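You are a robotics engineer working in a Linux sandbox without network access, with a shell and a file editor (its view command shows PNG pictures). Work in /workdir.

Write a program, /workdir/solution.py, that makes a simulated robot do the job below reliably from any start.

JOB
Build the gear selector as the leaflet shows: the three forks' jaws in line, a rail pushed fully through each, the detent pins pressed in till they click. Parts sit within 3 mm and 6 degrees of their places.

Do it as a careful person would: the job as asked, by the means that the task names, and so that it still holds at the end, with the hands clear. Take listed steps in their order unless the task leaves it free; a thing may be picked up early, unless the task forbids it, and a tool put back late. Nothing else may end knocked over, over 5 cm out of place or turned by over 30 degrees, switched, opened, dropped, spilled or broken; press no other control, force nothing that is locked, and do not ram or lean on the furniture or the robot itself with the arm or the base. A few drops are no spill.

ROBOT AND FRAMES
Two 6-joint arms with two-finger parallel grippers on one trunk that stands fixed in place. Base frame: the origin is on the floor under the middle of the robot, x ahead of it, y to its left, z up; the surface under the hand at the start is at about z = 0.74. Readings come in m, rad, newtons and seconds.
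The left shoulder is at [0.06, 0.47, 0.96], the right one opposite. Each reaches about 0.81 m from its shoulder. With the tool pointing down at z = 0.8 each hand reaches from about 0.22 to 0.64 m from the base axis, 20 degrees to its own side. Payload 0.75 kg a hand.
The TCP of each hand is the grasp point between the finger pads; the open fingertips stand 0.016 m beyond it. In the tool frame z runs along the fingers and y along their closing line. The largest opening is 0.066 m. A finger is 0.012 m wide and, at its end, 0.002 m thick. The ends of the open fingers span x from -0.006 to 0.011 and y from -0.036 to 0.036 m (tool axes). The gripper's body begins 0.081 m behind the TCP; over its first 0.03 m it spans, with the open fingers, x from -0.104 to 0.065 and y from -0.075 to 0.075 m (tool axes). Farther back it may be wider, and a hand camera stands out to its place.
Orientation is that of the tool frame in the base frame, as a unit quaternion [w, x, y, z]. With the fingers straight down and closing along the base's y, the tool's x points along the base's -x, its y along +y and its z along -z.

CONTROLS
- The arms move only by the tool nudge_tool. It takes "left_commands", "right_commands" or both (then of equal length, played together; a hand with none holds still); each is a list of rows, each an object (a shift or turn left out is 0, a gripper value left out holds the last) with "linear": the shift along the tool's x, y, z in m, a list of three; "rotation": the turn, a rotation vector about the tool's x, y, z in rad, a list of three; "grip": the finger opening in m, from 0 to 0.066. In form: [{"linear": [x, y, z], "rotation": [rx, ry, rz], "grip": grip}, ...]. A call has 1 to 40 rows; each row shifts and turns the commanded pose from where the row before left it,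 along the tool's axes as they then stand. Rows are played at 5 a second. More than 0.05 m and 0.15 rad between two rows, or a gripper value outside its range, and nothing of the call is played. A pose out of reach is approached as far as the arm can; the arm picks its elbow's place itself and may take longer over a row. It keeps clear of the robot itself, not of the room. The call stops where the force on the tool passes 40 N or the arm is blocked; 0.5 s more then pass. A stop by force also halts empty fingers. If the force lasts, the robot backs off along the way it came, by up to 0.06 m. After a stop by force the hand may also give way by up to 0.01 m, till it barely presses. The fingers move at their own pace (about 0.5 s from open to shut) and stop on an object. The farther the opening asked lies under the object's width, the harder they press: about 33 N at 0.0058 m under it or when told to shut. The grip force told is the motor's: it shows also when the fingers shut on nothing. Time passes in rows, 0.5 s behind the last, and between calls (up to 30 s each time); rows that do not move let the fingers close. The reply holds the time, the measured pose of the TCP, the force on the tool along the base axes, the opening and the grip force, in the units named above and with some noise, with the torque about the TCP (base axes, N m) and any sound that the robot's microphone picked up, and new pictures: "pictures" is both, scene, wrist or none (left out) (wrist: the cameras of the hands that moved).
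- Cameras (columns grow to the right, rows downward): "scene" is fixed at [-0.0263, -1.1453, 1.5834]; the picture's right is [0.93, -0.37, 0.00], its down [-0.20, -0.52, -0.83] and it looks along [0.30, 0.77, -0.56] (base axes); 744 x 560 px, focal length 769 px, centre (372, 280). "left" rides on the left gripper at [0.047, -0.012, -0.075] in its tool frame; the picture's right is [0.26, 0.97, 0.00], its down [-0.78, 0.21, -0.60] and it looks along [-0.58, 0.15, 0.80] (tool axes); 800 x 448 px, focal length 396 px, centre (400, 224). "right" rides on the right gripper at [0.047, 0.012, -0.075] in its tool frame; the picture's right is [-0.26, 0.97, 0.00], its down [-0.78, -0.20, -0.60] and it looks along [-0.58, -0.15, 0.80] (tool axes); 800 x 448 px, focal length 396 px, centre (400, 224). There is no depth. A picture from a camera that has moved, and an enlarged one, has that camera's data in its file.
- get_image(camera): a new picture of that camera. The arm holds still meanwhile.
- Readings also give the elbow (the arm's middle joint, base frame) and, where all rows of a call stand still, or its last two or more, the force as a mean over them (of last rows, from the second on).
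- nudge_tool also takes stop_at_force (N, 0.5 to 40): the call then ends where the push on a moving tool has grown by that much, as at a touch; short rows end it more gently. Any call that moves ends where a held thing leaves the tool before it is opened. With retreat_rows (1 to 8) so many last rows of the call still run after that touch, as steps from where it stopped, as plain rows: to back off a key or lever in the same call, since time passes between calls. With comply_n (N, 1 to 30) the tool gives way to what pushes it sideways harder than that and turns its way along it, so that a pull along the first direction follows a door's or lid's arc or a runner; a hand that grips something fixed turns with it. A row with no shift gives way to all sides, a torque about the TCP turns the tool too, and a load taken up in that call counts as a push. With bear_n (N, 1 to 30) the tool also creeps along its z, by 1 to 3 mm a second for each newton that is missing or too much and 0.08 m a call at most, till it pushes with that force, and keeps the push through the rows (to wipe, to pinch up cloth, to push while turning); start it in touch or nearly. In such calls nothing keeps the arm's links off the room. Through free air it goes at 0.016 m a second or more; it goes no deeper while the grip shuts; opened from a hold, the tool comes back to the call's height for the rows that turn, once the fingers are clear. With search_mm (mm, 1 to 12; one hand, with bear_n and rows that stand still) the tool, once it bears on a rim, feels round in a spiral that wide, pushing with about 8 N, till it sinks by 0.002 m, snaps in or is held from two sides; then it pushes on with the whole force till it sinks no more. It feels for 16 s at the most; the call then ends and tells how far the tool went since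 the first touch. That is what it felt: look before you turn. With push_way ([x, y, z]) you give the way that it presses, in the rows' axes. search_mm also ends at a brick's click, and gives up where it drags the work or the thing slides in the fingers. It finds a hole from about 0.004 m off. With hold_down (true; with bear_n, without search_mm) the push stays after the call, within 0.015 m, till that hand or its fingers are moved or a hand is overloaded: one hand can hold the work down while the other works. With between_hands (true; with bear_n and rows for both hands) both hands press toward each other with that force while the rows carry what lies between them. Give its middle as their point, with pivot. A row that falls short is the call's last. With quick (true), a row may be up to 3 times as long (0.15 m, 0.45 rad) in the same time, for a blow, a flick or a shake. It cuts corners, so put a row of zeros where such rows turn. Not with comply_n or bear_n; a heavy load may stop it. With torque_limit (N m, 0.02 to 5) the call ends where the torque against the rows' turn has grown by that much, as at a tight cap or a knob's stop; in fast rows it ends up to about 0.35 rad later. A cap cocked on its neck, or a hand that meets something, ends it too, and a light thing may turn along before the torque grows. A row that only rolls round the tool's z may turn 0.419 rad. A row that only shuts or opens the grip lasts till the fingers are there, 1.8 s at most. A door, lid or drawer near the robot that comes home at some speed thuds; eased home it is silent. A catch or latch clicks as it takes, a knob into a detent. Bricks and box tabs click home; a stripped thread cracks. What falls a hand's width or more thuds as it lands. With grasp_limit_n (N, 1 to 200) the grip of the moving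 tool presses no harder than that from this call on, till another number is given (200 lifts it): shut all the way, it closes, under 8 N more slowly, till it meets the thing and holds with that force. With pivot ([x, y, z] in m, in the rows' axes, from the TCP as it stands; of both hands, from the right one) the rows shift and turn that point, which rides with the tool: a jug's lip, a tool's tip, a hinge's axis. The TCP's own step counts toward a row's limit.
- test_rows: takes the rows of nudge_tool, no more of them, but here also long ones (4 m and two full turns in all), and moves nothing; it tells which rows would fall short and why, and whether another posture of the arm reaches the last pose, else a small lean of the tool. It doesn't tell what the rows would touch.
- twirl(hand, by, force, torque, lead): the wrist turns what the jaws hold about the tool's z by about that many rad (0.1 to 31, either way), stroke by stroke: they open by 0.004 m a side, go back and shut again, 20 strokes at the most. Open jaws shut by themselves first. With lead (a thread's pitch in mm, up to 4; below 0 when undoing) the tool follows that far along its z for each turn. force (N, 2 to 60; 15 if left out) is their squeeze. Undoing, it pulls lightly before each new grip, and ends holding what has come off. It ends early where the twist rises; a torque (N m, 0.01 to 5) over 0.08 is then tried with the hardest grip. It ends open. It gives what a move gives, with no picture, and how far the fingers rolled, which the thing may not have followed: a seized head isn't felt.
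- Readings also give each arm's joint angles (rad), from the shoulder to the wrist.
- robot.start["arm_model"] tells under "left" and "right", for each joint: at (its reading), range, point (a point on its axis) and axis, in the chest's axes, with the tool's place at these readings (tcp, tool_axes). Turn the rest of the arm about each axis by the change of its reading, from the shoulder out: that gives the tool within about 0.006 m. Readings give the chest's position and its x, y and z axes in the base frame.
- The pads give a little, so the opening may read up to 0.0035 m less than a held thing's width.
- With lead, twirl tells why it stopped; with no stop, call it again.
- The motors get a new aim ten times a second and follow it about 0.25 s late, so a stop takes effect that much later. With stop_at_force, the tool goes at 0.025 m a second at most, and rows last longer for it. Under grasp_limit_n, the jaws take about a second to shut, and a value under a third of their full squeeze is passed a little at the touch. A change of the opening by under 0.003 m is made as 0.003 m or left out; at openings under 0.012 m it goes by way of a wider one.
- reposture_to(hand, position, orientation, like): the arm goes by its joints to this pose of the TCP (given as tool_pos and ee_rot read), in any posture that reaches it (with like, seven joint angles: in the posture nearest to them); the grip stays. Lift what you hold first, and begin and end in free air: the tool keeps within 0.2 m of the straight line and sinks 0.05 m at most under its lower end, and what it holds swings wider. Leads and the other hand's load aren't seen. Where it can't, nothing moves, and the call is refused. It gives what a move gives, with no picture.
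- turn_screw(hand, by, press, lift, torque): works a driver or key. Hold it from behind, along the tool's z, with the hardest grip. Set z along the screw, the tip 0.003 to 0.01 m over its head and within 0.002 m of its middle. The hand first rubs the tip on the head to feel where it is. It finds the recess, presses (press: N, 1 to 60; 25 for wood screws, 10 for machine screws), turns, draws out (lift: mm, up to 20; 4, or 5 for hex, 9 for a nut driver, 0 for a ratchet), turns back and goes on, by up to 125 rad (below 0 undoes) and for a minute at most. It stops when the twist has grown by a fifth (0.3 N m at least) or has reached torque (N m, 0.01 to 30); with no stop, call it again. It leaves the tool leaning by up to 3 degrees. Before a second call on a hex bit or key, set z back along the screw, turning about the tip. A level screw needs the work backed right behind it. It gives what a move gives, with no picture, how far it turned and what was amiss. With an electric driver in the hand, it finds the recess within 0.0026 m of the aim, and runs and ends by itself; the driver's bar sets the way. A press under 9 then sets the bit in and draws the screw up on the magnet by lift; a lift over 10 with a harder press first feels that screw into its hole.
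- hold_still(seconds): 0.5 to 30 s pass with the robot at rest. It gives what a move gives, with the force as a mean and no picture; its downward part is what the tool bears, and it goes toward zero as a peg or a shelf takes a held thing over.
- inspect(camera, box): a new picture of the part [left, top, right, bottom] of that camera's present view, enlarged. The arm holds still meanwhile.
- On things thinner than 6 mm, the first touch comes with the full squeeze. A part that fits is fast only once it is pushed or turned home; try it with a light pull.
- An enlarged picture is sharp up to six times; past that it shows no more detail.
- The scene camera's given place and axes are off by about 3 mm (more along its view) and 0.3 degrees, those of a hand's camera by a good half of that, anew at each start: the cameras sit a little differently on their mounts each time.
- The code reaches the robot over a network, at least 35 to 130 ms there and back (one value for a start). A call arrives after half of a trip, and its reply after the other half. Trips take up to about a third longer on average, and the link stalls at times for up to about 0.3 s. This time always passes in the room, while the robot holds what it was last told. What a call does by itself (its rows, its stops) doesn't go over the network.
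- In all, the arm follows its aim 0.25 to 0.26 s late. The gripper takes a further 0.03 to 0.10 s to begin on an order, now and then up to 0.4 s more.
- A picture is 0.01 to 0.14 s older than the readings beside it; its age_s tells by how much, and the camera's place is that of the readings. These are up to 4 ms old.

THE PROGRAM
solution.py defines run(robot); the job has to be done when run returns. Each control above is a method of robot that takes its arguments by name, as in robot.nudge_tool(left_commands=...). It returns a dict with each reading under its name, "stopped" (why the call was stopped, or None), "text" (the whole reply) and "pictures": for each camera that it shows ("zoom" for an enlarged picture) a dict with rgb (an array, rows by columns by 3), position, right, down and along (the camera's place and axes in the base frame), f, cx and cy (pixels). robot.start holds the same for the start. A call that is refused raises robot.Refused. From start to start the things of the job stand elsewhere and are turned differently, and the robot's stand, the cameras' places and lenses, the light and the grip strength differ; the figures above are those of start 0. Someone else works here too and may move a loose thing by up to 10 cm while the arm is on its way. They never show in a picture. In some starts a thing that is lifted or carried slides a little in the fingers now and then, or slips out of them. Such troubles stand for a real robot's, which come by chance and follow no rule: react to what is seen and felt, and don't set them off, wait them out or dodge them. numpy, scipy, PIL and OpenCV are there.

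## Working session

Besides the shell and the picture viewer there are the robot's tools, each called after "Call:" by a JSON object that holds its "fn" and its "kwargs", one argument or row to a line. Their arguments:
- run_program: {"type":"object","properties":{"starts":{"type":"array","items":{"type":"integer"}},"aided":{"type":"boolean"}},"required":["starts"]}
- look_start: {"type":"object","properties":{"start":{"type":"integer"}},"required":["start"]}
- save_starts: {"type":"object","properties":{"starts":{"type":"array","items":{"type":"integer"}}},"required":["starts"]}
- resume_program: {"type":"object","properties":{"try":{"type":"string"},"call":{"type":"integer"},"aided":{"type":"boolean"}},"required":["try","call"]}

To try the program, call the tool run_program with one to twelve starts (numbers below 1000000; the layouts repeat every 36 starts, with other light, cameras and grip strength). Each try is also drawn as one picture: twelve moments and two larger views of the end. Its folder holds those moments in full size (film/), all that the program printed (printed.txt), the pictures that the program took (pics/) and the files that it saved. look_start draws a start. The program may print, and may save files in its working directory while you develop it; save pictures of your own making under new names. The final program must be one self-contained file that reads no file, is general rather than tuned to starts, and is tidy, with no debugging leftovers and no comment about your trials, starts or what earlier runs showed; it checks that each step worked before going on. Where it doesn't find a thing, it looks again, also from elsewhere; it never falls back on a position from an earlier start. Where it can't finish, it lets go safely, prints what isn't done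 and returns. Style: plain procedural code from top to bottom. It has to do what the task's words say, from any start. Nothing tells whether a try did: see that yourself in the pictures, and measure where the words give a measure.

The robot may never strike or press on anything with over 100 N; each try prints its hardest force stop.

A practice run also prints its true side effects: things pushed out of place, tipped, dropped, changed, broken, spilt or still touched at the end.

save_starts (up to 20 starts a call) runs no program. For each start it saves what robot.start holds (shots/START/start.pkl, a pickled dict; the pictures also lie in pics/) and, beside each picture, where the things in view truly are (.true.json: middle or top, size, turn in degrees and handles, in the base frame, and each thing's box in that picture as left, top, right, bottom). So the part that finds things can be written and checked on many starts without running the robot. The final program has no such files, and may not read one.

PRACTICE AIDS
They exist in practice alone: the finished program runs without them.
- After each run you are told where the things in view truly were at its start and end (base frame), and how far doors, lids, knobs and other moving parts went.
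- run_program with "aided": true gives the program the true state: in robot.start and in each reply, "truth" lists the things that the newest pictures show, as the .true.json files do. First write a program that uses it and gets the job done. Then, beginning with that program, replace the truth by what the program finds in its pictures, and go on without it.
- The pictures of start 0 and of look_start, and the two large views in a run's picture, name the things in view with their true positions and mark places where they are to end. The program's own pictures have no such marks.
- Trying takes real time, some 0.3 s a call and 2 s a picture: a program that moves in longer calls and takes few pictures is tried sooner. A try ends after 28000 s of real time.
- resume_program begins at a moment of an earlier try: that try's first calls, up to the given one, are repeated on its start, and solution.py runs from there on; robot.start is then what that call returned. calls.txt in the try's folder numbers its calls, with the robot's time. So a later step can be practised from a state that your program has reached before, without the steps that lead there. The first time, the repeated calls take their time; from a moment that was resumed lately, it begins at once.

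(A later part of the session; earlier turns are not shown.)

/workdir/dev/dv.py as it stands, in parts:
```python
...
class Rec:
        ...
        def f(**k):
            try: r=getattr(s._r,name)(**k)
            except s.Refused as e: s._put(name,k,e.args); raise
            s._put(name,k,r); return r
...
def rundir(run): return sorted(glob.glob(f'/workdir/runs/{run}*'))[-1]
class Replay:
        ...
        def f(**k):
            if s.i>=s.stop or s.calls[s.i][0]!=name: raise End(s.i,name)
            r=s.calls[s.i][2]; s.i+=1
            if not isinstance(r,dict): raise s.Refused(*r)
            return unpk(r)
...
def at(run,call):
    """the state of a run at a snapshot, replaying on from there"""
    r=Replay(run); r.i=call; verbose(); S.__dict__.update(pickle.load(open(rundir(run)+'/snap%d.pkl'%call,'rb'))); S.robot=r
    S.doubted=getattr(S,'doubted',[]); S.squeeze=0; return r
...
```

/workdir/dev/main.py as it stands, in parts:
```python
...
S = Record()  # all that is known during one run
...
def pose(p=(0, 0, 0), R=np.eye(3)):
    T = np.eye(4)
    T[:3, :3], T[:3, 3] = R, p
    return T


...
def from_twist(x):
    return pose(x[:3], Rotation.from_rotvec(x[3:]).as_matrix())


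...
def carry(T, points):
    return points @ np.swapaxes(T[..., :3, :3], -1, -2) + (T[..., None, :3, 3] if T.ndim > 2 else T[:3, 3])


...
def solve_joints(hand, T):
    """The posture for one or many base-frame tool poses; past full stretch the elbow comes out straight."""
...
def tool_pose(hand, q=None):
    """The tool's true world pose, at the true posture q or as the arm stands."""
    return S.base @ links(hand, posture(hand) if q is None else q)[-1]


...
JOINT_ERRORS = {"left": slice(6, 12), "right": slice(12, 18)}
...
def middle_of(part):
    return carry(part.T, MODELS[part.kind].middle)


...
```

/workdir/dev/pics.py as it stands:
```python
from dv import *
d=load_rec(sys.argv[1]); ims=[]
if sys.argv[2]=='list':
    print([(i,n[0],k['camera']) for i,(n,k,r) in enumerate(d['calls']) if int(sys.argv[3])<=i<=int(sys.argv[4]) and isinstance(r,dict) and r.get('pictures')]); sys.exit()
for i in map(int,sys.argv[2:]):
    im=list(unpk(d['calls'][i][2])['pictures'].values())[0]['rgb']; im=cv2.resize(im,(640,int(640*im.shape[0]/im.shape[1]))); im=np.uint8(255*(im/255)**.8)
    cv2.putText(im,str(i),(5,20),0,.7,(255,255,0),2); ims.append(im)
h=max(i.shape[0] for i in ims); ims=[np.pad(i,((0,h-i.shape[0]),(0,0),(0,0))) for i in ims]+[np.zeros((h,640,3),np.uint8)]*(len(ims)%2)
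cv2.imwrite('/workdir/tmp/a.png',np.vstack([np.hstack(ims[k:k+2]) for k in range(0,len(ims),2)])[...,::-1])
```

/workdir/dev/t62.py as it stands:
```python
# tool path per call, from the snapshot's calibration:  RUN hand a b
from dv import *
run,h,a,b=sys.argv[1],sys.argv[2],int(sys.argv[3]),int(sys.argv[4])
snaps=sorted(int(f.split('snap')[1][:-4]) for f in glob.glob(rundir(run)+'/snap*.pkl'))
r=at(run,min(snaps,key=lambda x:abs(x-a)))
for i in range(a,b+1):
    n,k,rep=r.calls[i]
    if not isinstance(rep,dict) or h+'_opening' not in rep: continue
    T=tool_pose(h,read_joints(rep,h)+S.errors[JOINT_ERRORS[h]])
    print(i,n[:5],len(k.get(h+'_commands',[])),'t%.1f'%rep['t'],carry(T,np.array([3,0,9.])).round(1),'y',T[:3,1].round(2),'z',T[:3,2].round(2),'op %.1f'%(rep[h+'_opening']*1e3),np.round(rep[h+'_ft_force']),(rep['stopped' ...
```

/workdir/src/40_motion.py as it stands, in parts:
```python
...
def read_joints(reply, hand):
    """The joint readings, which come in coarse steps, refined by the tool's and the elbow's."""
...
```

```bash
cd /workdir; grep -v "view call\|^part" runs/035_start179/log.txt | cut -c1-150 | awk '!/ step / || /behind [1-9]/' | head -150
```

```text
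MOVE 546 rai r c1.1(0.4+0.7) w12 tilt 16/14 z69 cpu 10
  refit 550 rail q 0.61 n 82 doubt 2.02 [ 0.5  0.5 -0.6  0.1 -0.2  0. ] r0.61
 crept 562 take_hold left -0.5
 grip 563 right 0 -> 11.1
  measure_held 571 rail q 0.68 n 24 doubt 5.67 [ 0.1 -0.2 -1.3 -0.1 -0.4  0.5] r0.68
  measure_held 577 rail q 0.55 n 135 doubt 1.31 [ 0.1 -0.2 -0.5  0.1  0.4 -0.3] r0.72 l0.71 l0.41
  measure_held 582 rail q 0.53 n 242 doubt 1.14 [ 0.1 -0.2 -0.1  0.   0.1 -0.2] r0.73 l0.71 l0.41 l0.71 l0.40
  measure_held 587 rail q 0.52 n 348 doubt 1.03 [ 0.  -0.1 -0.   0.   0.1 -0.1] r0.73 l0.71 l0.40 l0.71 l0.40 l0.71 l0.42
 crept 594 feed_in left -0.2
    step 597 behind 2.6 left 10.6 side [ 0.9  0.  -1.6] rot [-6. -1.  2.] F [-6. -8.  0.] 
 crept 597 feed_rail left 10.6
    stir 598 [-0.   0.1 -0.2] [-8. -8. -0.]
    stir 599 [ 1.1 -0.1 -5.4] [ 3. -4. -2.]
    stir 600 [ 0.1  0.2 -2.4] [-7. -8.  1.]
    stir 601 [ -0.1   0.2 -13.7] [ 4. -2. -4.]
    stir 602 [-1.8  0.4 -4. ] [-8. -8. -0.]
    stir 603 [ -1.8   0.3 -13.6] [ 8.  0. -5.]
    stir 604 [-1.6  0.6 -1.7] [-8. -7. -0.]
    stir 605 [  1.2   0.6 -12. ] [ 6. -1. -4.]
    stir 606 [ 0.5  0.7 -5.8] [-7. -7. -2.]
    stir 607 [ -1.8   0.7 -17.7] [ 8. -0. -4.]
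    stir 608 [-4.4  0.9 -5.4] [-5. -7. -3.]
    stir 609 [ -3.2   0.8 -11.9] [ 8. -1. -5.]
    stir 610 [-3.5  0.9 -7.2] [-8. -6. -2.]
  measure_held 617 rail q 0.66 n 25 doubt 5.31 [-0.9  0.4  0.8 -0.  -1.3  0.1] r0.66
  measure_held 622 rail q 0.53 n 132 doubt 1.27 [ 0.2 -0.1 -0.4  0.   0.2 -0.1] r0.69 l0.67 l0.41
  measure_held 627 rail q 0.52 n 238 doubt 1.07 [ 0.  -0.1  0.   0.   0.  -0. ] r0.67 l0.68 l0.41 l0.69 l0.42
  measure_held 632 rail q 0.51 n 343 doubt 0.98 [-0.  -0.1 -0.   0.   0.1 -0.1] r0.65 l0.70 l0.41 l0.70 l0.42 l0.70 l0.41
 crept 640 feed_in left -0.5
    step 643 behind 2.5 left 6.3 side [-0.7  0.  -1.2] rot [-7. -1. 10.] F [-7. -4.  1.] 
 crept 646 feed_rail left -0.6
 crept 671 feed_rail left 0.3
 grip 673 right 22 -> 22.3
  refit 687 rail q 0.56 n 269 doubt 0.43 [ 0.3  0.3  0.1  0.4 -0.3  0. ] s0.63 s0.31 r0.64 r0.37
  refit 687 rail q 0.20 n 182 doubt 0.71 [ 0.6 -1.2 67.9  0.1 -0.4  0.1] s0.14 s0.25 r0.07 r0.32
  refit 687 rail q 0.19 n 205 doubt 0.62 [-2.6  0.  64.1  0.5  0.5  0.1] s0.14 s0.26 r0.11 r0.27
  refit 687 rail q 0.17 n 195 doubt 0.67 [-1.4  1.6 62.6  1.1  0.3  0.1] s0.10 s0.20 r0.10 r0.32
  refit 687 rail q 0.56 n 269 doubt 0.43 [ 0.3  0.3  0.1  0.4 -0.3  0.1] s0.63 s0.31 r0.64 r0.37
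  refit 692 rail q 0.56 n 438 doubt 0.26 [ 0.1 -0.1  0.1  0.1  0.   0. ] s0.64 s0.30 r0.63 r0.38 r0.65 r0.46
  refit 692 rail q 0.23 n 320 doubt 0.35 [ 0.1 -0.4 67.4 -0.   0.1  0.1] s0.14 s0.26 r0.07 r0.31 r0.18 r0.33
  refit 692 rail q 0.23 n 330 doubt 0.35 [-0.4 -0.7 66.8 -0.1  0.2  0.1] s0.14 s0.26 r0.08 r0.33 r0.20 r0.33
  refit 692 rail q 0.19 n 338 doubt 0.34 [ 0.   0.1 63.5  0.1  0.   0.1] s0.08 s0.20 r0.10 r0.31 r0.09 r0.30
  refit 692 rail q 0.56 n 438 doubt 0.26 [ 0.1 -0.1  0.1  0.1  0.   0.1] s0.64 s0.30 r0.63 r0.38 r0.65 r0.46
 examined 692 rail [ 38.2 -81.4  40. ] [0.01 1.   0.  ] short 67.0893495692806 [ -0.7 -67.1  -0.1]
PUSH_RAIL 699
  refit 703 rail q 0.58 n 98 doubt 1.78 [-0.1 -0.4 -0.8 -0.1  0.  -0. ] r0.58
 crept 712 take_hold left -0.3
 grip 713 right 0 -> 17.1
  measure_held 720 rail q 0.50 n 41 doubt 1.21 [ 1.   0.2 -1.1  0.  -0.6  0. ] r0.58 s0.28
  measure_held 725 rail q 0.45 n 187 doubt 0.60 [-0.7 -0.4  1.3 -0.   0.5 -0. ] r0.61 s0.25 l0.51 l0.39
  measure_held 731 rail q 0.44 n 319 doubt 0.29 [ 0.   0.1  0.   0.1 -0.3  0.1] r0.59 s0.25 l0.52 l0.39 l0.49 l0.31
 crept 732 feed_rail left -5.5
    step 746 behind 1.7 left -0.7 side [ 0.6  0.  -0.3] rot [-3. -0. -1.] F [-14. -14.  11.] 
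 crept 746 feed_rail left -0.7
 grip 748 right 28 -> 28.1
  refit 761 rail q 0.55 n 180 doubt 0.48 [ 0.1  0.5 -0.2  0.  -0.2 -0. ] s0.57 s0.29 r0.68 r0.51
  refit 761 rail q 0.55 n 180 doubt 0.47 [ 0.   0.5 -0.1  0.  -0.2  0. ] s0.56 s0.29 r0.68 r0.51
  refit 761 rail q 0.55 n 180 doubt 0.48 [ 0.   0.5 -0.2  0.  -0.2  0. ] s0.57 s0.29 r0.69 r0.51
  refit 761 rail q 0.37 n 194 doubt 0.44 [-0.1  0.6 -4.1  0.  -0.2  0. ] s0.34 s0.31 r0.39 r0.46
  refit 761 rail q 0.54 n 181 doubt 0.48 [ 0.   0.5 -0.2  0.  -0.2  0. ] s0.56 s0.29 r0.68 r0.51
  refit 766 rail q 0.58 n 391 doubt 0.29 [ 0.1 -0.1  0.  -0.  -0.1  0. ] s0.56 s0.31 r0.68 r0.51 r0.61 r0.61
  refit 766 rail q 0.58 n 391 doubt 0.29 [ 0.1 -0.1  0.  -0.  -0.1  0. ] s0.56 s0.31 r0.68 r0.51 r0.61 r0.61
  refit 766 rail q 0.58 n 391 doubt 0.29 [ 0.1 -0.1  0.  -0.  -0.1  0. ] s0.56 s0.31 r0.68 r0.51 r0.61 r0.61
  refit 766 rail q 0.43 n 406 doubt 0.30 [ 0.3 -0.  -4.8  0.  -0.1  0. ] s0.33 s0.36 r0.38 r0.44 r0.44 r0.55
  refit 766 rail q 0.58 n 391 doubt 0.29 [ 0.1 -0.1  0.  -0.  -0.1  0. ] s0.56 s0.31 r0.68 r0.51 r0.61 r0.61
 examined 766 rail [ 38.1 -13.7  40.1] [0. 1. 0.] short -0.5769615951849971 [ 0.1  0.6 -0.2]
MOVE 773 rai r c1.2(0.4+0.8) w12 tilt 16/16 z69 cpu 27
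  refit 777 rail q 0.61 n 82 doubt 2.03 [-0.2  0.5 -0.7  0.1  0.1  0. ] r0.61
 crept 787 take_hold left -1.0
 grip 788 right 0 -> 11.1
  measure_held 796 rail q 0.66 n 23 doubt 7.06 [-0.8  0.  -1.2 -0.  -0.2  0.1] r0.66
  measure_held 802 rail q 0.57 n 149 doubt 1.15 [-0.5 -0.2  0.1  0.   0.3 -0.2] r0.71 l0.74 l0.38
  measure_held 807 rail q 0.56 n 270 doubt 0.99 [-0.1 -0.1  0.1  0.  -0.  -0. ] r0.71 l0.74 l0.38 l0.74 l0.39
  measure_held 812 rail q 0.55 n 399 doubt 0.92 [-0.1 -0.   0.1 -0.  -0.   0. ] r0.73 l0.74 l0.38 l0.73 l0.39 l0.73 l0.40
 crept 819 feed_in left 0.0
 crept 824 feed_rail left -0.2
 crept 849 feed_rail left -0.1
 grip 851 right 22 -> 22.2
  refit 865 rail q 0.54 n 302 doubt 0.45 [-0.  -0.3 -0.7  0.5  0.1  0. ] s0.59 s0.30 r0.59 r0.53
  refit 865 rail q 0.27 n 222 doubt 0.63 [ 1.5 -0.5 66.5  0.8  0.3  7.4] s0.18 s0.26 r0.18 r0.48
  refit 865 rail q 0.28 n 224 doubt 0.60 [ 1.4 -0.5 66.3  0.9  0.3  7.4] s0.18 s0.26 r0.17 r0.49
  refit 865 rail q 0.24 n 244 doubt 0.54 [ 2.3 -1.2 61.8  0.1 -0.4  7.4] s0.14 s0.20 r0.16 r0.47
  refit 865 rail q 0.54 n 301 doubt 0.45 [-0.  -0.3 -0.7  0.5  0.1  7.4] s0.58 s0.33 r0.59 r0.52
  refit 871 rail q 0.55 n 461 doubt 0.27 [0.  0.  0.1 0.  0.  0. ] s0.59 s0.31 r0.59 r0.53 r0.63 r0.41
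  refit 871 rail q 0.25 n 349 doubt 0.34 [ 0.9  0.3 66.9  0.1 -0.   7.4] s0.18 s0.27 r0.11 r0.48 r0.14 r0.31
  refit 871 rail q 0.26 n 349 doubt 0.34 [ 0.9  0.4 66.8  0.1 -0.   7.4] s0.18 s0.26 r0.13 r0.49 r0.14 r0.31
  refit 871 rail q 0.22 n 385 doubt 0.35 [ 0.9  0.3 62.8  0.  -0.   7.4] s0.14 s0.20 r0.13 r0.48 r0.09 r0.28
  refit 871 rail q 0.55 n 455 doubt 0.27 [ 0.  -0.   0.1  0.   0.   7.4] s0.58 s0.34 r0.58 r0.52 r0.64 r0.44
 examined 871 rail [ -0.  -80.6  40. ] [-0.  1.  0.] short 66.29002737789126 [  0.2 -66.3  -0.1]
PUSH_RAIL 878
  refit 882 rail q 0.55 n 101 doubt 1.76 [-0.1 -0.4 -0.8 -0.  -0.1 -0. ] r0.55
 crept 892 take_hold left -0.4
 grip 893 right 0 -> 17.3
  measure_held 899 rail q 0.60 n 23 doubt 2.82 [ 0.5  0.1 -2.6  0.8  0.5  0.8] r0.60
  measure_held 904 rail q 0.33 n 127 doubt 1.65 [-0.6 -0.   1.8 -0.1 -1.  -0.1] r0.56 l0.33 l0.19
  measure_held 904 rail q 0.32 n 119 doubt 1.84 [-0.3  0.1  1.8 -0.1  2.3 -0.1] r0.56 l0.34 l0.08
  measure_held 904 rail q 0.32 n 122 doubt 1.71 [-0.8 -0.1  2.  -0.2 -0.4 -0.2] r0.56 l0.33 l0.15
  measure_held 904 rail q 0.33 n 82 doubt 3.60 [-1.1  0.3  2.5  0.2  7.3  0.2] r0.49 l0.28 l0.00
  measure_held 904 rail q 0.24 n 89 doubt 5.44 [ 2.1  1.2 -6.7  1.   6.1  0.6] r0.46 l0.18 l0.08
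  measure_held 909 rail q 0.37 n 229 doubt 0.56 [ 0.  -0.1 -0.1 -0.4  0.5 -0.4] r0.56 l0.35 l0.19 l0.55 l0.20
  measure_held 914 rail q 0.39 n 325 doubt 0.44 [-0.4 -0.1  0.4 -0.5 -0.6 -0.5] r0.53 l0.42 l0.23 l0.56 l0.21 l0.43 l0.19
 crept 915 feed_rail left -6.3
    step 929 behind 2.3 left -0.7 side [ 0.8  0.  -0.1] rot [-4. -2. -3.] F [-14. -18.  13.] 
 crept 929 feed_rail left -0.7
 grip 931 right 28 -> 28.2
  refit 944 rail q 0.53 n 217 doubt 0.51 [ 0.3  0.4  0.2  0.  -0.2  0. ] s0.54 s0.38 r0.63 r0.44
  refit 944 rail q 0.53 n 213 doubt 0.53 [ 0.3  0.4  0.2  0.  -0.3  7.6] s0.55 s0.37 r0.63 r0.42
  refit 944 rail q 0.53 n 213 doubt 0.52 [ 0.3  0.4  0.2  0.  -0.3  7.6] s0.55 s0.37 r0.63 r0.42
  refit 944 rail q 0.35 n 252 doubt 0.47 [-0.5  0.7 -7.5  0.  -0.2  7.6] s0.27 s0.29 r0.42 r0.43
  refit 944 rail q 0.53 n 213 doubt 0.53 [ 0.3  0.4  0.3  0.  -0.3  7.6] s0.55 s0.37 r0.63 r0.42
  refit 949 rail q 0.55 n 384 doubt 0.36 [-0.  -0.2 -0.2 -0.1 -0.1  0. ] s0.54 s0.35 r0.63 r0.44 r0.60 r0.58
  refit 949 rail q 0.56 n 382 doubt 0.36 [-0.  -0.2 -0.2 -0.1 -0.1  7.6] s0.54 s0.36 r0.63 r0.42 r0.60 r0.58
  refit 949 rail q 0.56 n 382 doubt 0.36 [-0.  -0.2 -0.2 -0.1 -0.1  7.6] s0.54 s0.36 r0.64 r0.40 r0.60 r0.58
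  refit 949 rail q 0.41 n 443 doubt 0.37 [-1.8  0.8 -7.4 -0.1 -0.1  7.6] s0.29 s0.30 r0.41 r0.36 r0.45 r0.60
  refit 949 rail q 0.55 n 383 doubt 0.36 [ 0.  -0.2 -0.1 -0.1 -0.1  7.6] s0.54 s0.36 r0.63 r0.40 r0.60 r0.58
 examined 949 rail [  0.1 -13.6  40. ] [-0.  1.  0.] short -0.7111431577533267 [ 0.3  0.7 -0.2]
MOVE 956 rai r RELAY c8.9(2.9+0.6) w12 tilt 21/17 z124 cpu 40
  refit 960 rail q 0.43 n 43 doubt 1.67 [-0.   0.1  0.  -0.  -0.1  0. ] r0.43
 crept 969 take_hold left 0.1
 grip 970 right 0 -> 11.1
TROUBLE in set_down 973 the right arm was stopped: stopped in row 6 (right hand): the force on the tool passed its limit at 40 N (the readings are fro
  measure_held 982 rail q 0.12 n 121 doubt 1.22 [-1.9  1.   0.4 -0.4 -0.8  1.3] r0.13 s0.53 s0.06
  measure_held 987 rail q 0.15 n 286 doubt 0.47 [-2.3  0.5  1.8 -0.3 -0.1  1.3] r0.08 s0.37 s0.06 l0.22 l0.11
  measure_held 987 rail q 0.31 n 286 doubt 0.41 [-2.8  1.3  7.5  0.   7.6 -0.1] r0.16 s0.82 s0.17 l0.43 l0.14
  measure_held 987 rail q 0.29 n 290 doubt 0.40 [-8.8  0.9  4.6 -0.2  3.7  0.7] r0.21 s0.59 s0.18 l0.41 l0.22
  measure_held 987 rail q 0.23 n 286 doubt 0.40 [-8.4 -0.3  0.1  0.1  7.7 -0.3] r0.18 s0.75 s0.19 l0.21 l0.21
  measure_held 987 rail q 0.31 n 284 doubt 0.41 [-2.8  1.3  7.5  0.   7.6 -0.1] r0.16 s0.81 s0.17 l0.43 l0.14
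  measure_held 992 rail q 0.40 n 491 doubt 0.26 [ 1.8 -1.2 -5.3 -0.1 -2.7  0.6] r0.10 s0.80 s0.25 l0.46 l0.17 l0.54 l0.34
 crept 999 feed_in left -0.3
    step 1002 behind 1.5 left 0.1 side [1.  1.3 0. ] rot [ 6. -3.  3.] F [-2. -4. 13.] 
    step 1003 behind 3.2 left -0.3 side [1.5 1.8 0. ] rot [ 9. -4.  2.] F [-2. -4. 17.] 
 crept 1003 feed_in left -0.3
 grip 1005 right 22 -> 22.2
  refit 1018 rail q 0.50 n 449 doubt 0.46 [ 0.9 -1.6  0.2 -0.  -0.5 -0. ] s0.55 s0.39 r0.57 r0.51
  refit 1018 rail q 0.12 n 447 doubt 1.17 [-0.6 -2.9  1.3 -3.9 -0.6  6.9] s0.24 s0.07 r0.14 r0.02
  refit 1023 rail q 0.55 n 639 doubt 0.25 [-0.7 -0.2  0.1 -0.2  0.4  0. ] s0.54 s0.39 r0.56 r0.51 r0.72 r0.63
  refit 1023 rail q 0.55 n 635 doubt 0.26 [-0.7 -0.2  0.  -0.1  0.4  7.1] s0.55 s0.39 r0.57 r0.51 r0.71 r0.62
 examined 1023 rail [-133.8 -146.7    8.2] [ 0.36 -0.93 -0.02] short None 
MOVE 1030 rai r c1.2(0.4+0.8) w12 tilt 15/14 z69 cpu 49
  refit 1034 rail q 0.63 n 84 doubt 2.04 [-0.1 -0.3 -0.9 -0.   0.   0. ] r0.63
 crept 1044 take_hold left -0.2
 grip 1045 right 0 -> 11.2
  measure_held 1053 rail q 0.70 n 26 doubt 5.01 [-0.8 -0.5  1.4  0.  -3.5 -0. ] r0.70
  measure_held 1058 rail q 0.67 n 80 doubt 1.57 [ 0.5  0.  -2.7  0.   2.6 -0. ] r0.74 l0.63
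  measure_held 1063 rail q 0.59 n 179 doubt 1.45 [ 0.1 -0.1 -0.1  0.   0.1 -0.1] r0.72 l0.63 l0.61 l0.40
  measure_held 1068 rail q 0.57 n 266 doubt 1.38 [-0.  -0.1 -0.1  0.   0.1 -0.1] r0.71 l0.63 l0.61 l0.40 l0.62 l0.41
 crept 1075 feed_in left -0.2
    step 1078 behind 1.5 left 5.1 side [-1.1  0.  -0.4] rot [-3.  1.  9.] F [-6. -2.  0.] 
 crept 1080 feed_rail left 0.2
    step 1105 behind 4.8 left 9.1 side [-0.1  0.  -0.6] rot [-16.   7.   1.] F [-17. -24.  14.] 
```

```bash
cd /workdir; export OMP_NUM_THREADS=1 OPENBLAS_NUM_THREADS=1; grep -v "view call\|^part" runs/035_start179/log.txt | cut -c1-150 | awk '!/ step / || /behind [1-9]/' | sed -n '150,175p'; cd dev; python3 t62.py 035_start179 right 962 976; python3 pics.py 035_start179 list 950 995; cat ../src/50_paths.py
```

```text
    step 1105 behind 4.8 left 9.1 side [-0.1  0.  -0.6] rot [-16.   7.   1.] F [-17. -24.  14.] 
 crept 1105 feed_rail left 9.1
    stir 1106 [-0.4  0.5 -0.6] [-15. -22.  13.]
    stir 1107 [ 0.1  4.  -2.7] [ -9. -15.  12.]
    stir 1108 [-0.   3.9 -2.7] [-10. -15.   4.]
    step 1110 behind 4.9 left 4.3 side [-0.3  0.  -4.4] rot [-29.  19.   0.] F [-17. -27.   9.] 
    step 1111 behind 8.6 left 2.1 side [-0.2  0.  -5. ] rot [-34.  22.  -2.] F [-17. -27.   7.] 
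 crept 1111 feed_rail left 2.1
 grip 1113 right 22 -> 22.3
  refit 1127 rail q 0.24 n 365 doubt 0.59 [ 0.5 -0.   0.1  0.1 -0.8 -0. ] s0.41 s0.33 r0.13 r0.05
  refit 1127 rail q 0.32 n 272 doubt 0.61 [-3.8 -0.6 69.1 -0.3 -4.1 -1.3] s0.16 s0.31 r0.22 r0.52
  refit 1127 rail q 0.32 n 277 doubt 0.59 [-5.1  0.3 66.1  0.  -3.7 -1.3] s0.17 s0.32 r0.22 r0.50
  refit 1127 rail q 0.31 n 282 doubt 0.59 [-4.7  0.1 65.1 -0.1 -3.8 -1.3] s0.14 s0.31 r0.21 r0.53
  refit 1127 rail q 0.41 n 370 doubt 0.42 [ 1.8  0.  -0.3 -0.  -4.1 -1.3] s0.41 s0.33 r0.40 r0.51
  refit 1133 rail q 0.43 n 508 doubt 0.30 [ 0.4 -0.2 -2.4 -0.  -0.1  0. ] s0.41 s0.35 r0.43 r0.52 r0.36 r0.56
  refit 1133 rail q 0.33 n 359 doubt 0.44 [-1.1 -0.3 69.2 -0.   0.2  0. ] s0.17 s0.31 r0.24 r0.52 r0.08 r0.64
  refit 1133 rail q 0.32 n 365 doubt 0.46 [-2.3  0.2 66.7  0.1  0.5 -0. ] s0.17 s0.32 r0.22 r0.50 r0.11 r0.60
  refit 1133 rail q 0.32 n 373 doubt 0.43 [-1.7 -0.2 65.7 -0.   0.2  0. ] s0.14 s0.31 r0.20 r0.53 r0.10 r0.68
  refit 1133 rail q 0.42 n 508 doubt 0.31 [ 0.4 -0.2 -2.  -0.  -0.   0. ] s0.40 s0.34 r0.43 r0.52 r0.35 r0.56
 examined 1133 rail [-38.  -86.7  40.6] [-0.    1.    0.04] short 72.35192810568113 [  0.2 -72.4  -3.5]
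  bench cranked fork q 0.19 n 278 was 0.51
  refit 1147 cranked fork q 0.16 n 586 doubt 0.38 [-0.4  2.1  2.7  2.5 -0.2  2.3] s0.20 l0.13
  refit 1147 cranked fork q 0.14 n 584 doubt 0.37 [-0.5  1.7  1.2  3.1  0.2  2.1] s0.12 l0.14
  refit 1147 cranked fork q 0.17 n 580 doubt 0.39 [-1.1  0.7  3.5  1.1  0.2  1.1] s0.21 l0.14
  refit 1147 cranked fork q 0.17 n 588 doubt 0.37 [-1.7  1.3  4.9  1.2  0.8  0.9] s0.21 l0.15
  refit 1147 cranked fork q 0.14 n 586 doubt 0.36 [-0.5  1.9  1.7  3.   0.1  2.3] s0.14 l0.15
962 nudge 2 t1550.2 [152.1 -50.6  36.8] y [0.96 0.08 0.26] z [ 0.23  0.29 -0.93] op 17.4 [-11.  -8.   1.]  
963 nudge 2 t1551.2 [153.5 -49.5  33.2] y [0.96 0.08 0.26] z [ 0.23  0.3  -0.93] op 17.4 [-12.  -8.   2.]  
964 nudge 2 t1552.1 [154.  -49.3  29.5] y [0.96 0.08 0.26] z [ 0.23  0.29 -0.93] op 17.4 [-11.  -8.   2.]  
965 nudge 2 t1553.0 [155.4 -48.1  26.4] y [0.96 0.08 0.26] z [ 0.23  0.29 -0.93] op 17.4 [-9. -7.  2.]  
966 nudge 2 t1554.0 [156.6 -47.3  22.3] y [0.96 0.07 0.26] z [ 0.23  0.29 -0.93] op 17.4 [-13.  -9.   2.]  
967 nudge 2 t1554.9 [157.9 -46.4  18.4] y [0.96 0.07 0.26] z [ 0.23  0.29 -0.93] op 17.4 [-9. -6.  2.]  
968 nudge 2 t1555.9 [157.7 -44.3  14.6] y [0.96 0.07 0.26] z [ 0.23  0.29 -0.93] op 17.4 [-12.  -8.   2.]  
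969 nudge 2 t1556.8 [158.7 -43.6  11.6] y [0.96 0.07 0.26] z [ 0.23  0.29 -0.93] op 17.4 [-12.  -9.   3.]  
970 nudge 3 t1558.2 [159.8 -42.4  11.3] y [0.96 0.07 0.26] z [ 0.23  0.29 -0.93] op 11.1 [8. 5. 7.]  
971 nudge 8 t1560.3 [158.9 -43.   43. ] y [0.96 0.08 0.25] z [ 0.22  0.28 -0.93] op 11.1 [ 2.  2. -6.]  
972 nudge 25 t1562.0 [139.3 -78.   21.2] y [0.98 0.12 0.13] z [ 0.1   0.21 -0.97] op 11.2 [-10.  -8.   1.] stopped in row 6 (right hand): the force on the tool passed  
973 repos 0 t1564.3 [137.  -79.1  12.6] y [0.99 0.12 0.12] z [ 0.09  0.2  -0.97] op 11.2 [1. 0. 0.]  
974 nudge 26 t1570.3 [-129.4 -160.1   49.6] y [ 0.92  0.36 -0.14] z [-0.22  0.2  -0.95] op 11.2 [1. 1. 0.]  
975 hold_ 0 t1571.3 [-129.7 -160.2   49.3] y [ 0.92  0.36 -0.14] z [-0.22  0.2  -0.95] op 11.2 [1. 0. 0.]  
[(951, 'g', 'scene'), (952, 'i', 'scene'), (953, 'i', 'scene'), (954, 'i', 'scene'), (955, 'i', 'scene'), (958, 'g', 'right'), (959, 'i', 'right'), (976, 'g', 'right'), (977, 'i', 'right'), (979, 'g', 'scene'), (980, 'i', 'scene'), (981, 'i', 'scene'), (984, 'g', 'left'), (985, 'i', 'left'), (986, 'i', 'left'), (989, 'g', 'left'), (990, 'i', 'left'), (991, 'i', 'left')]
# ------------------------------------------------------------------------------------------------- paths

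ROOM = np.concatenate([box(-500, 1500, -1500, 1500, 600, BENCH_HEIGHT), box(-500, 175, -700, 700, 600, 835),
                       box(900, 1100, -1500, 1500, 600, 2000)])
LEAFLET_GUESS = box(560, 900, -550, 550, BENCH_HEIGHT, BENCH_HEIGHT + 280)


def balls(boxes, margin):
    """Balls (x, y, z, radius) that fill boxes and reach a margin beyond them."""
    out = []
    for b in boxes:
        least = b[4].min()
        ranges = [np.linspace(least - half, half - least, int(np.ceil(half / least - 0.2))) for half in b[4]]
        out += [np.r_[b[3] + np.array(spot) @ b[:3], 1.15 * least + margin] for spot in product(*ranges)]
    return np.array(out)


HAND_BALLS = balls(HAND_BOXES, 5)
FOREARM_BALLS = balls(LINK_BOXES[2], 12)


@cache
def finger_balls(opening):
    """Points on the fingers' skin, each with the margin that it is to keep."""
    out = []
    for z in (16, 12, 8, 3, -3, -10, -18, -27, -36, -46, -58, -70):
        x0, x1, inner, outer = finger_section(z)
        out += [(x, side * (opening / 2 + y), z, 1.0 + (16 - z) / 25)
                for x in np.linspace(x0, x1, 3 if z > -15 else 5) for y in (inner, outer) for side in (-1, 1)]
    return np.array(out)


def obstacles(hand, *ignored):
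    """The boxes that a hand has to keep out of, the bench aside."""
    other = arm_boxes(OTHER[hand])
    other[:, 4] += 20
    own_base = carry_boxes(S.base @ pose(SHOULDER[hand]), LINK_BOXES[0])
    parts = [carry_boxes(part.T, MODELS[part.kind].boxes) for part in S.parts
             if not any(part is p for p in ignored + (S.arm[hand].held,))]
    return np.concatenate([FIXTURES.boxes, carry_boxes(S.base, ROOM[1:]), leaflet_boxes(), other, own_base] + parts)


AMPLE = 45.0


def room_for(frames, spheres, boxes):
    """How far balls given in each of these frames keep from the boxes; counted only till it is ample."""
    points = carry(frames, spheres[:, :3])
    reach = spheres[:, 3].max() + AMPLE
    low, high = points.min(1) - reach, points.max(1) + reach
    extent = (abs(boxes[:, :3]) * boxes[:, 4, :, None]).sum(1)
    near = ((boxes[:, 3] + extent > low[:, None]) & (boxes[:, 3] - extent < high[:, None])).all(2)
    return np.array([min(AMPLE, (box_distance(p, boxes[n]) - spheres[:, 3]).min()) if n.any() else AMPLE
                     for p, n in zip(points, near)])


def clearance(hand, Q, opening, boxes, load=None):
    """The least spare room of the arm, and of the balls of its load, over some postures; below 0 is unsafe."""
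    _, upper, fore, _, tool = (S.base @ T for T in links(hand, np.atleast_2d(Q)))
    checks = [(tool, finger_balls(opening)), (tool, HAND_BALLS), (fore, FOREARM_BALLS)] + ([] if load is None else [(tool, load)])
    least = AMPLE
    for frames, spheres in checks:
        least = min(least, room_for(frames, spheres, boxes).min())
        if least < -8:
            return least
    front = np.concatenate([HAND_BALLS[HAND_BALLS[:, 2] > -130]] + ([] if load is None else [load + (0, 0, 0, 12)]))
    for link, own in ((upper, LINK_BOXES[1]), (fore, LINK_BOXES[2])):
        if room_for(inv(link) @ tool, front, own).min() < 0:
            return min(least, -1.0)
    return least


def load_balls(kind, grasp):
    """The balls, in the tool frame, of a part that the tool holds at this pose in the part's frame."""
    return balls(carry_boxes(inv(grasp), MODELS[kind].boxes), 0)


def lowest(hand, Q, load):
    """The height over the bench of the lowest point of the hand and its load."""
    spheres = np.concatenate([HAND_BALLS, [(3, 0, 16, 7)]] + ([] if load is None else [load]))
    return (carry(tool_pose(hand, np.atleast_2d(Q)), spheres[:, :3])[..., 2] - spheres[:, 3]).min(1)


def headroom():
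    """How high the hands keep on their way: over any fork while one isn't known."""
    return 135.0 if missing("cranked fork", "straight fork") else 55.0


def find_route(hand, goal, opening):
    """Postures from the present one to the goal between which straight joint moves are free."""
    start, held = posture(hand), S.arm[hand].held
    boxes, load = obstacles(hand), None if held is None else load_balls(held.kind, held.grasp)
    ends = [(tool_pose(hand, q)[:3, 3], max(clearance(hand, q, opening, boxes, load), -5), lowest(hand, q, load)) for q in (start, goal)]
    nodes, random = [start, goal], np.random.default_rng(0)
    for q, rise in product((start, goal, (start + goal) / 2), (50, 110, 190)):
        nodes += [posture_for(hand, shift(z=rise) @ tool_pose(hand, q)), posture_for(hand, tool_pose(hand, q) @ shift(z=-rise)),
                  q - np.array([0, rise / 450, 0, 0, 0, 0])]
    nodes.append(READY * (JOINT_SIGN[hand][0], 1, 1, 1, 1, 1))
    verdicts = {}

    def free(i, j):
        if (i, j) not in verdicts:
            Q = joint_steps(hand, [nodes[i], nodes[j]], 14.0)
            places = tool_pose(hand, Q)[:, :3, 3]
            wanted, height = np.full(len(Q), margin), np.full(len(Q), headroom())
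            for place, room, low in ends:
                wanted = np.minimum(wanted, room - 2 + 0.2 * np.maximum(norm(places - place, axis=1) - 10, 0))
                height = np.minimum(height, low - 3 + 0.3 * norm(places - place, axis=1))
            order = np.argsort(abs(np.arange(len(Q)) - len(Q) / 2))
            verdicts[i, j] = ((lowest(hand, Q, load) >= height).all()
                              and all(clearance(hand, Q[k], opening, boxes, load) >= wanted[k] for k in order))
        return verdicts[i, j]

    for margin in (38.0, 28.0, 28.0, 18.0, 18.0, 10.0):
        nodes = nodes[:2] + [q for q in nodes[2:] if in_range(hand, q) and clearance(hand, q, opening, boxes, load) > 12]
        verdicts.clear()
        queue, reached = [(0.0, 0.0, [0])], set()
        while queue:
            _, cost, route = heapq.heappop(queue)
            if route[-1] in reached or (len(route) > 1 and not free(route[-2], route[-1])):
                continue
            if route[-1] == 1:
                return [nodes[k] for k in route]
            reached.add(route[-1])
            for k in set(range(len(nodes))) - reached:
                further = cost + joint_distance(nodes[route[-1]], nodes[k]) + 0.1
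                heapq.heappush(queue, (further + joint_distance(nodes[k], goal), further, route + [k]))
        nodes += [start + random.random() * (goal - start) + random.normal((0, -0.3, 0, 0, 0, 0), 0.35) for _ in range(20)]
    raise Trouble(f"no free way for the {hand} arm")


READY = np.array([0.2, -0.4, 1.9, 0, 1.3, 0])


def joint_distance(a, b):
    return norm((a - b) * (1.5, 1.5, 1.2, 0.6, 0.6, 0.4), axis=-1)


def travel(hand, goal, grip=None):
    """Goes to a true posture through free air."""
    arm = S.arm[hand]
    if not arm.synced:
        reposture(hand, arm.reading)
    route = find_route(hand, goal, round(max(arm.opening, grip or 0)))
    arm.trim = np.eye(4)
    follow(hand, joint_steps(hand, route), grip)
    if abs(posture(hand) - goal).max() > 0.06:
        reposture(hand, goal - S.errors[JOINT_ERRORS[hand]])


def park(hand):
    goal = S.arm[hand].parked + S.errors[JOINT_ERRORS[hand]]
    if joint_distance(posture(hand), goal) > 0.3:
        travel(hand, goal)


def park_both():
    """Parks the arms in whichever order their ways are free."""
    with suppress(Trouble):
        park("left")
    park("right")
    park("left")


def blocked_for(hand, points):
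    """Which points, given in the frame of a hand's camera, are out of its picture or behind its open fingers."""
    picture = S.robot.start["pictures"][hand]
    grid = np.stack(np.meshgrid(np.arange(-1, 1.01, 0.04), np.arange(-0.6, 0.61, 0.04), [1.0], indexing="ij"), -1)[:, :, 0]
    fingers = finger_boxes(FULLY_OPEN)
    fingers[:, 4] += 4
    blocked = hidden(carry(S.mount[hand], 200 * grid.reshape(-1, 3)), S.mount[hand][:3, 3], fingers).reshape(grid.shape[:2])
    blocked |= (abs(grid[..., :2]) * picture["f"] > np.array([picture["cx"], picture["cy"]]) - 25).any(-1)
    cells = np.clip((points[..., :2] / np.maximum(points[..., 2:], 1) - grid[0, 0, :2]) / 0.04 + 0.5, 0, np.array(blocked.shape) - 1).astype(int)
    return blocked[cells[..., 0], cells[..., 1]]


def find_viewpoint(hand, points, distance, wish, shun, keep_off, but):
    """A posture in which the hand's camera sees the points, from near the wished side and across the shunned line."""
    slants, bearings = np.array([(0, 0)] + list(product(np.arange(18, 73, 18) * DEG, np.arange(16) * 22.5 * DEG))).T
    rays = pose(points.mean(0)) @ turn(2, bearings) @ turn(1, np.pi + slants) @ shift(z=-distance)
    screens = np.concatenate([arm_boxes(OTHER[hand]), all_screens(but)])
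    unseen = np.array([hidden(points + 3 * unit(eye - points), eye, screens) for eye in rays[:, :3, 3]])
    aims = np.concatenate([turn(2, np.arange(18) * 20 * DEG) @ turn(0, tilt * DEG) for tilt in (-9, -19)])
    cameras = rays[:, None] @ aims
    unseen = (unseen[:, None] | blocked_for(hand, carry(inv(cameras), points))).mean(-1)
    Q = posture_for(hand, cameras @ inv(S.mount[hand]))
    costs = (3 * norm(rays[:, :3, 2] + unit(wish), axis=1) * norm(wish) + 4 * (rays[:, :3, 2] @ shun) ** 2)[:, None] + 8 * unseen
    costs += joint_distance(Q, READY * (0, 1, 1, 1, 1, 1) + Q * (1, 0, 0, 0, 0, 0)) + 0.3 * joint_distance(Q, posture(hand))
    useful = in_range(hand, Q) & (unseen < 0.75)
    boxes = np.concatenate([obstacles(hand), *keep_off])
    for q in Q[useful][np.argsort(costs[useful])]:
        if lowest(hand, q, None) > headroom() and clearance(hand, q, FULLY_OPEN, boxes) > 32:
            return q
    return None


def look_at(hand, points, distance, wish=NOTHING, shun=NOTHING, keep_off=(), but=None):
    """Brings the empty hand's camera to bear on some points, and tells whether it could."""
    for farther in (1, 1.35):
        goal = find_viewpoint(hand, np.atleast_2d(points).astype(float), farther * distance, np.asarray(wish, float), shun, keep_off, but)
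        if goal is not None:
            travel(hand, goal, FULLY_OPEN)
            return True
    return False
```

```bash
cd /workdir/dev; export OMP_NUM_THREADS=1 OPENBLAS_NUM_THREADS=1; cat > t70.py <<'EOF'
# commanded poses per row of a call: RUN hand call
from dv import *
run,h,a=sys.argv[1],sys.argv[2],int(sys.argv[3])
snaps=sorted(int(f.split('snap')[1][:-4]) for f in glob.glob(rundir(run)+'/snap*.pkl'))
r=at(run,max(s for s in snaps if s<=a))
cmd=S.arm[h].command
for i in range(r.i,a+2):
    n,k,rep=r.calls[i]
    if n=='reposture_to' and k['hand']==h:
        w,x,y,z=k['orientation']; cmd=pose(np.array(k['position'])*1e3,Rotation.from_quat([x,y,z,w]).as_matrix())
    if n=='nudge_tool' and h+'_commands' in k:
        for j,row in enumerate(k[h+'_commands']):
            cmd=cmd@from_twist(np.r_[np.array(row.get('linear',[0,0,0]))*1e3,row.get('rotation',[0,0,0])])
            if i>=a-1:
                q=solve_joints(h,cmd); T=tool_pose(h,q+S.errors[JOINT_ERRORS[h]])
                print(i,j,carry(T,np.array([3,0,9.])).round(1),'x',T[:3,0].round(2),'z',T[:3,2].round(2),q.round(3))
    if i>=a-1 and isinstance(rep,dict) and 'text' in rep:
        print('reading',read_joints(rep,h).round(3)); 
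        if i==a: print(rep['text'])
for p in S.parts: print(p.kind,middle_of(p).round(),p.T[:3,2].round(2))
EOF
python3 t70.py 035_start179 right 972; python3 pics.py 035_start179 951 958 976 979
```

```text
971 0 [165.3 -38.7  29.3] x [-0.15  0.95  0.27] z [ 0.24  0.3  -0.92] [0.64 1.18 0.59 0.13 1.   2.12]
971 1 [171.6 -33.8  65.4] x [-0.15  0.94  0.29] z [ 0.28  0.32 -0.9 ] [0.64 1.12 0.6  0.12 1.   2.13]
971 2 [171.4 -33.9  71.3] x [-0.15  0.94  0.29] z [ 0.28  0.32 -0.9 ] [0.64 1.11 0.6  0.12 1.01 2.13]
971 3 [171.  -34.1  76.9] x [-0.15  0.94  0.29] z [ 0.28  0.32 -0.9 ] [0.64 1.1  0.6  0.12 1.02 2.13]
971 4 [170.5 -34.4  82.2] x [-0.15  0.94  0.29] z [ 0.28  0.32 -0.9 ] [0.64 1.09 0.6  0.12 1.03 2.13]
971 5 [170.1 -34.6  87.7] x [-0.15  0.94  0.29] z [ 0.28  0.32 -0.9 ] [0.64 1.08 0.6  0.12 1.04 2.13]
971 6 [169.8 -34.8  93.4] x [-0.15  0.94  0.29] z [ 0.28  0.32 -0.9 ] [0.64 1.07 0.6  0.12 1.05 2.13]
971 7 [169.8 -34.8  93.4] x [-0.15  0.94  0.29] z [ 0.28  0.32 -0.9 ] [0.64 1.07 0.6  0.12 1.05 2.13]
reading [0.64 1.14 0.6  0.12 1.06 2.13]
972 0 [164.4 -41.5  61.5] x [-0.15  0.95  0.27] z [ 0.25  0.3  -0.92] [0.63 1.1  0.62 0.13 1.04 2.12]
972 1 [163.3 -46.9  60. ] x [-0.15  0.96  0.25] z [ 0.23  0.28 -0.93] [0.63 1.11 0.61 0.12 1.07 2.12]
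972 2 [163.8 -54.   99.3] x [-0.16  0.95  0.26] z [ 0.24  0.3  -0.92] [0.62 1.02 0.66 0.13 1.09 2.09]
972 3 [159.8 -69.7 118.7] x [-0.17  0.95  0.25] z [ 0.22  0.29 -0.93] [0.6  0.95 0.72 0.14 1.13 2.06]
972 4 [154.3 -85.8 137.6] x [-0.18  0.95  0.24] z [ 0.2   0.28 -0.94] [0.58 0.88 0.78 0.15 1.16 2.02]
972 5 [ 147.3 -102.3  156.1] x [-0.19  0.95  0.24] z [ 0.17  0.27 -0.95] [0.56 0.82 0.84 0.16 1.2  1.99]
972 6 [ 138.7 -118.8  173.9] x [-0.21  0.95  0.23] z [ 0.15  0.26 -0.95] [0.54 0.75 0.9  0.17 1.23 1.96]
972 7 [ 128.7 -135.6  191.1] x [-0.22  0.95  0.23] z [ 0.13  0.26 -0.96] [0.52 0.68 0.96 0.18 1.26 1.92]
972 8 [ 117.1 -152.3  207.5] x [-0.23  0.95  0.22] z [ 0.1   0.25 -0.96] [0.5  0.62 1.02 0.19 1.3  1.89]
972 9 [ 104.3 -169.   223.1] x [-0.24  0.94  0.22] z [ 0.08  0.25 -0.97] [0.48 0.55 1.08 0.2  1.33 1.85]
972 10 [  90.1 -185.4  238. ] x [-0.26  0.94  0.22] z [ 0.05  0.24 -0.97] [0.46 0.48 1.14 0.21 1.37 1.82]
972 11 [  74.7 -201.6  251.8] x [-0.27  0.94  0.22] z [ 0.03  0.24 -0.97] [0.44 0.42 1.2  0.22 1.4  1.78]
972 12 [  67.4 -204.5  232.2] x [-0.28  0.93  0.23] z [ 0.01  0.24 -0.97] [0.43 0.41 1.29 0.24 1.35 1.75]
972 13 [  57.8 -208.6  212.5] x [-0.3   0.93  0.24] z [-0.01  0.25 -0.97] [0.43 0.4  1.37 0.25 1.3  1.71]
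972 14 [  46.9 -213.4  193.1] x [-0.31  0.92  0.25] z [-0.03  0.25 -0.97] [0.43 0.39 1.45 0.27 1.25 1.68]
972 15 [  34.6 -219.   174.2] x [-0.31  0.92  0.25] z [-0.06  0.25 -0.97] [0.42 0.38 1.54 0.29 1.2  1.64]
972 16 [  21.2 -225.2  155.8] x [-0.32  0.91  0.26] z [-0.08  0.25 -0.97] [0.42 0.37 1.62 0.3  1.15 1.6 ]
972 17 [   6.4 -232.3  137.9] x [-0.33  0.91  0.26] z [-0.1   0.25 -0.96] [0.41 0.36 1.7  0.32 1.1  1.57]
972 18 [  -9.6 -239.9  120.9] x [-0.33  0.91  0.27] z [-0.12  0.24 -0.96] [0.41 0.35 1.79 0.33 1.05 1.53]
972 19 [ -26.7 -248.3  104.6] x [-0.33  0.9   0.27] z [-0.14  0.24 -0.96] [0.41 0.34 1.87 0.35 1.   1.49]
972 20 [ -44.9 -257.4   89.3] x [-0.34  0.9   0.27] z [-0.15  0.23 -0.96] [0.4  0.33 1.95 0.36 0.95 1.46]
972 21 [ -64.3 -267.    74.9] x [-0.34  0.9   0.27] z [-0.17  0.23 -0.96] [0.4  0.32 2.04 0.38 0.9  1.42]
972 22 [ -77.9 -273.9   66. ] x [-0.34  0.9   0.27] z [-0.18  0.22 -0.96] [0.39 0.31 2.09 0.39 0.87 1.4 ]
972 23 [ -84.7 -277.3   61.6] x [-0.34  0.9   0.27] z [-0.19  0.22 -0.96] [0.39 0.31 2.12 0.4  0.85 1.38]
972 24 [ -84.7 -277.3   61.6] x [-0.34  0.9   0.27] z [-0.19  0.22 -0.96] [0.39 0.31 2.12 0.4  0.85 1.38]
reading [0.6  1.11 0.72 0.14 1.12 2.06]
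t: 1562.0
left_tool_pos: [0.2197, 0.558, 1.0706]
left_ee_rot: [0.28, -0.239, 0.927, 0.073]
left_ft_force: [1.5, -0.2, 0.0]
left_torque: [0.01, 0.0, -0.02]
left_opening: 0.0658
left_gripper_force: 0.0
left_joint angles: [-0.494, -1.004, 0.0, 2.354, -0.01, 1.206, 0.01]
left_elbow: [-0.1349, 0.365, 1.1711]
right_tool_pos: [0.5594, -0.0941, 0.7714]
right_ee_rot: [-0.043, 0.68, 0.724, 0.11]
right_ft_force: [-10.3, -7.8, 0.9]
right_torque: [-0.16, 0.18, 0.04]
right_opening: 0.0112
right_gripper_force: 33.0
right_joint angles: [0.604, 1.108, 0.0, 0.716, 0.145, 1.122, 2.061]
right_elbow: [0.3031, -0.3032, 1.041]
right joints allow a turn about the tool's z of: [0.873, -5.061]
chest position: [0.0001, 0.0, 0.9601]
chest axes: [[1.0, 0.0, 0.0], [0.0, 1.0, 0.0], [0.0, 0.0, 1.0]]
stops so far: 1, the hardest at 40 N
stopped in row 6 (right hand): the force on the tool passed its limit at 40 N (the readings are from after the stop); the commanded pose is now the measured one
reading [0.6  1.12 0.72 0.14 1.12 2.06]
cranked fork [-11.  22.  79.] [-0. -0.  1.]
straight fork [  0. -20.  78.] [-0.  0.  1.]
pin [ 19. 325.   9.] [-0.84 -0.55 -0.  ]
pin [196. 151.   9.] [ 0.93  0.36 -0.01]
pin [-145.   92.    9.] [ 0.99  0.11 -0.  ]
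rail [ 38. -14.  40.] [0. 1. 0.]
rail [  0. -14.  40.] [-0.  1.  0.]
rail [159. -31.   8.] [ 0.08 -1.   -0.02]
cranked fork [ 12. -62.  78.] [-0.  0.  1.]
```

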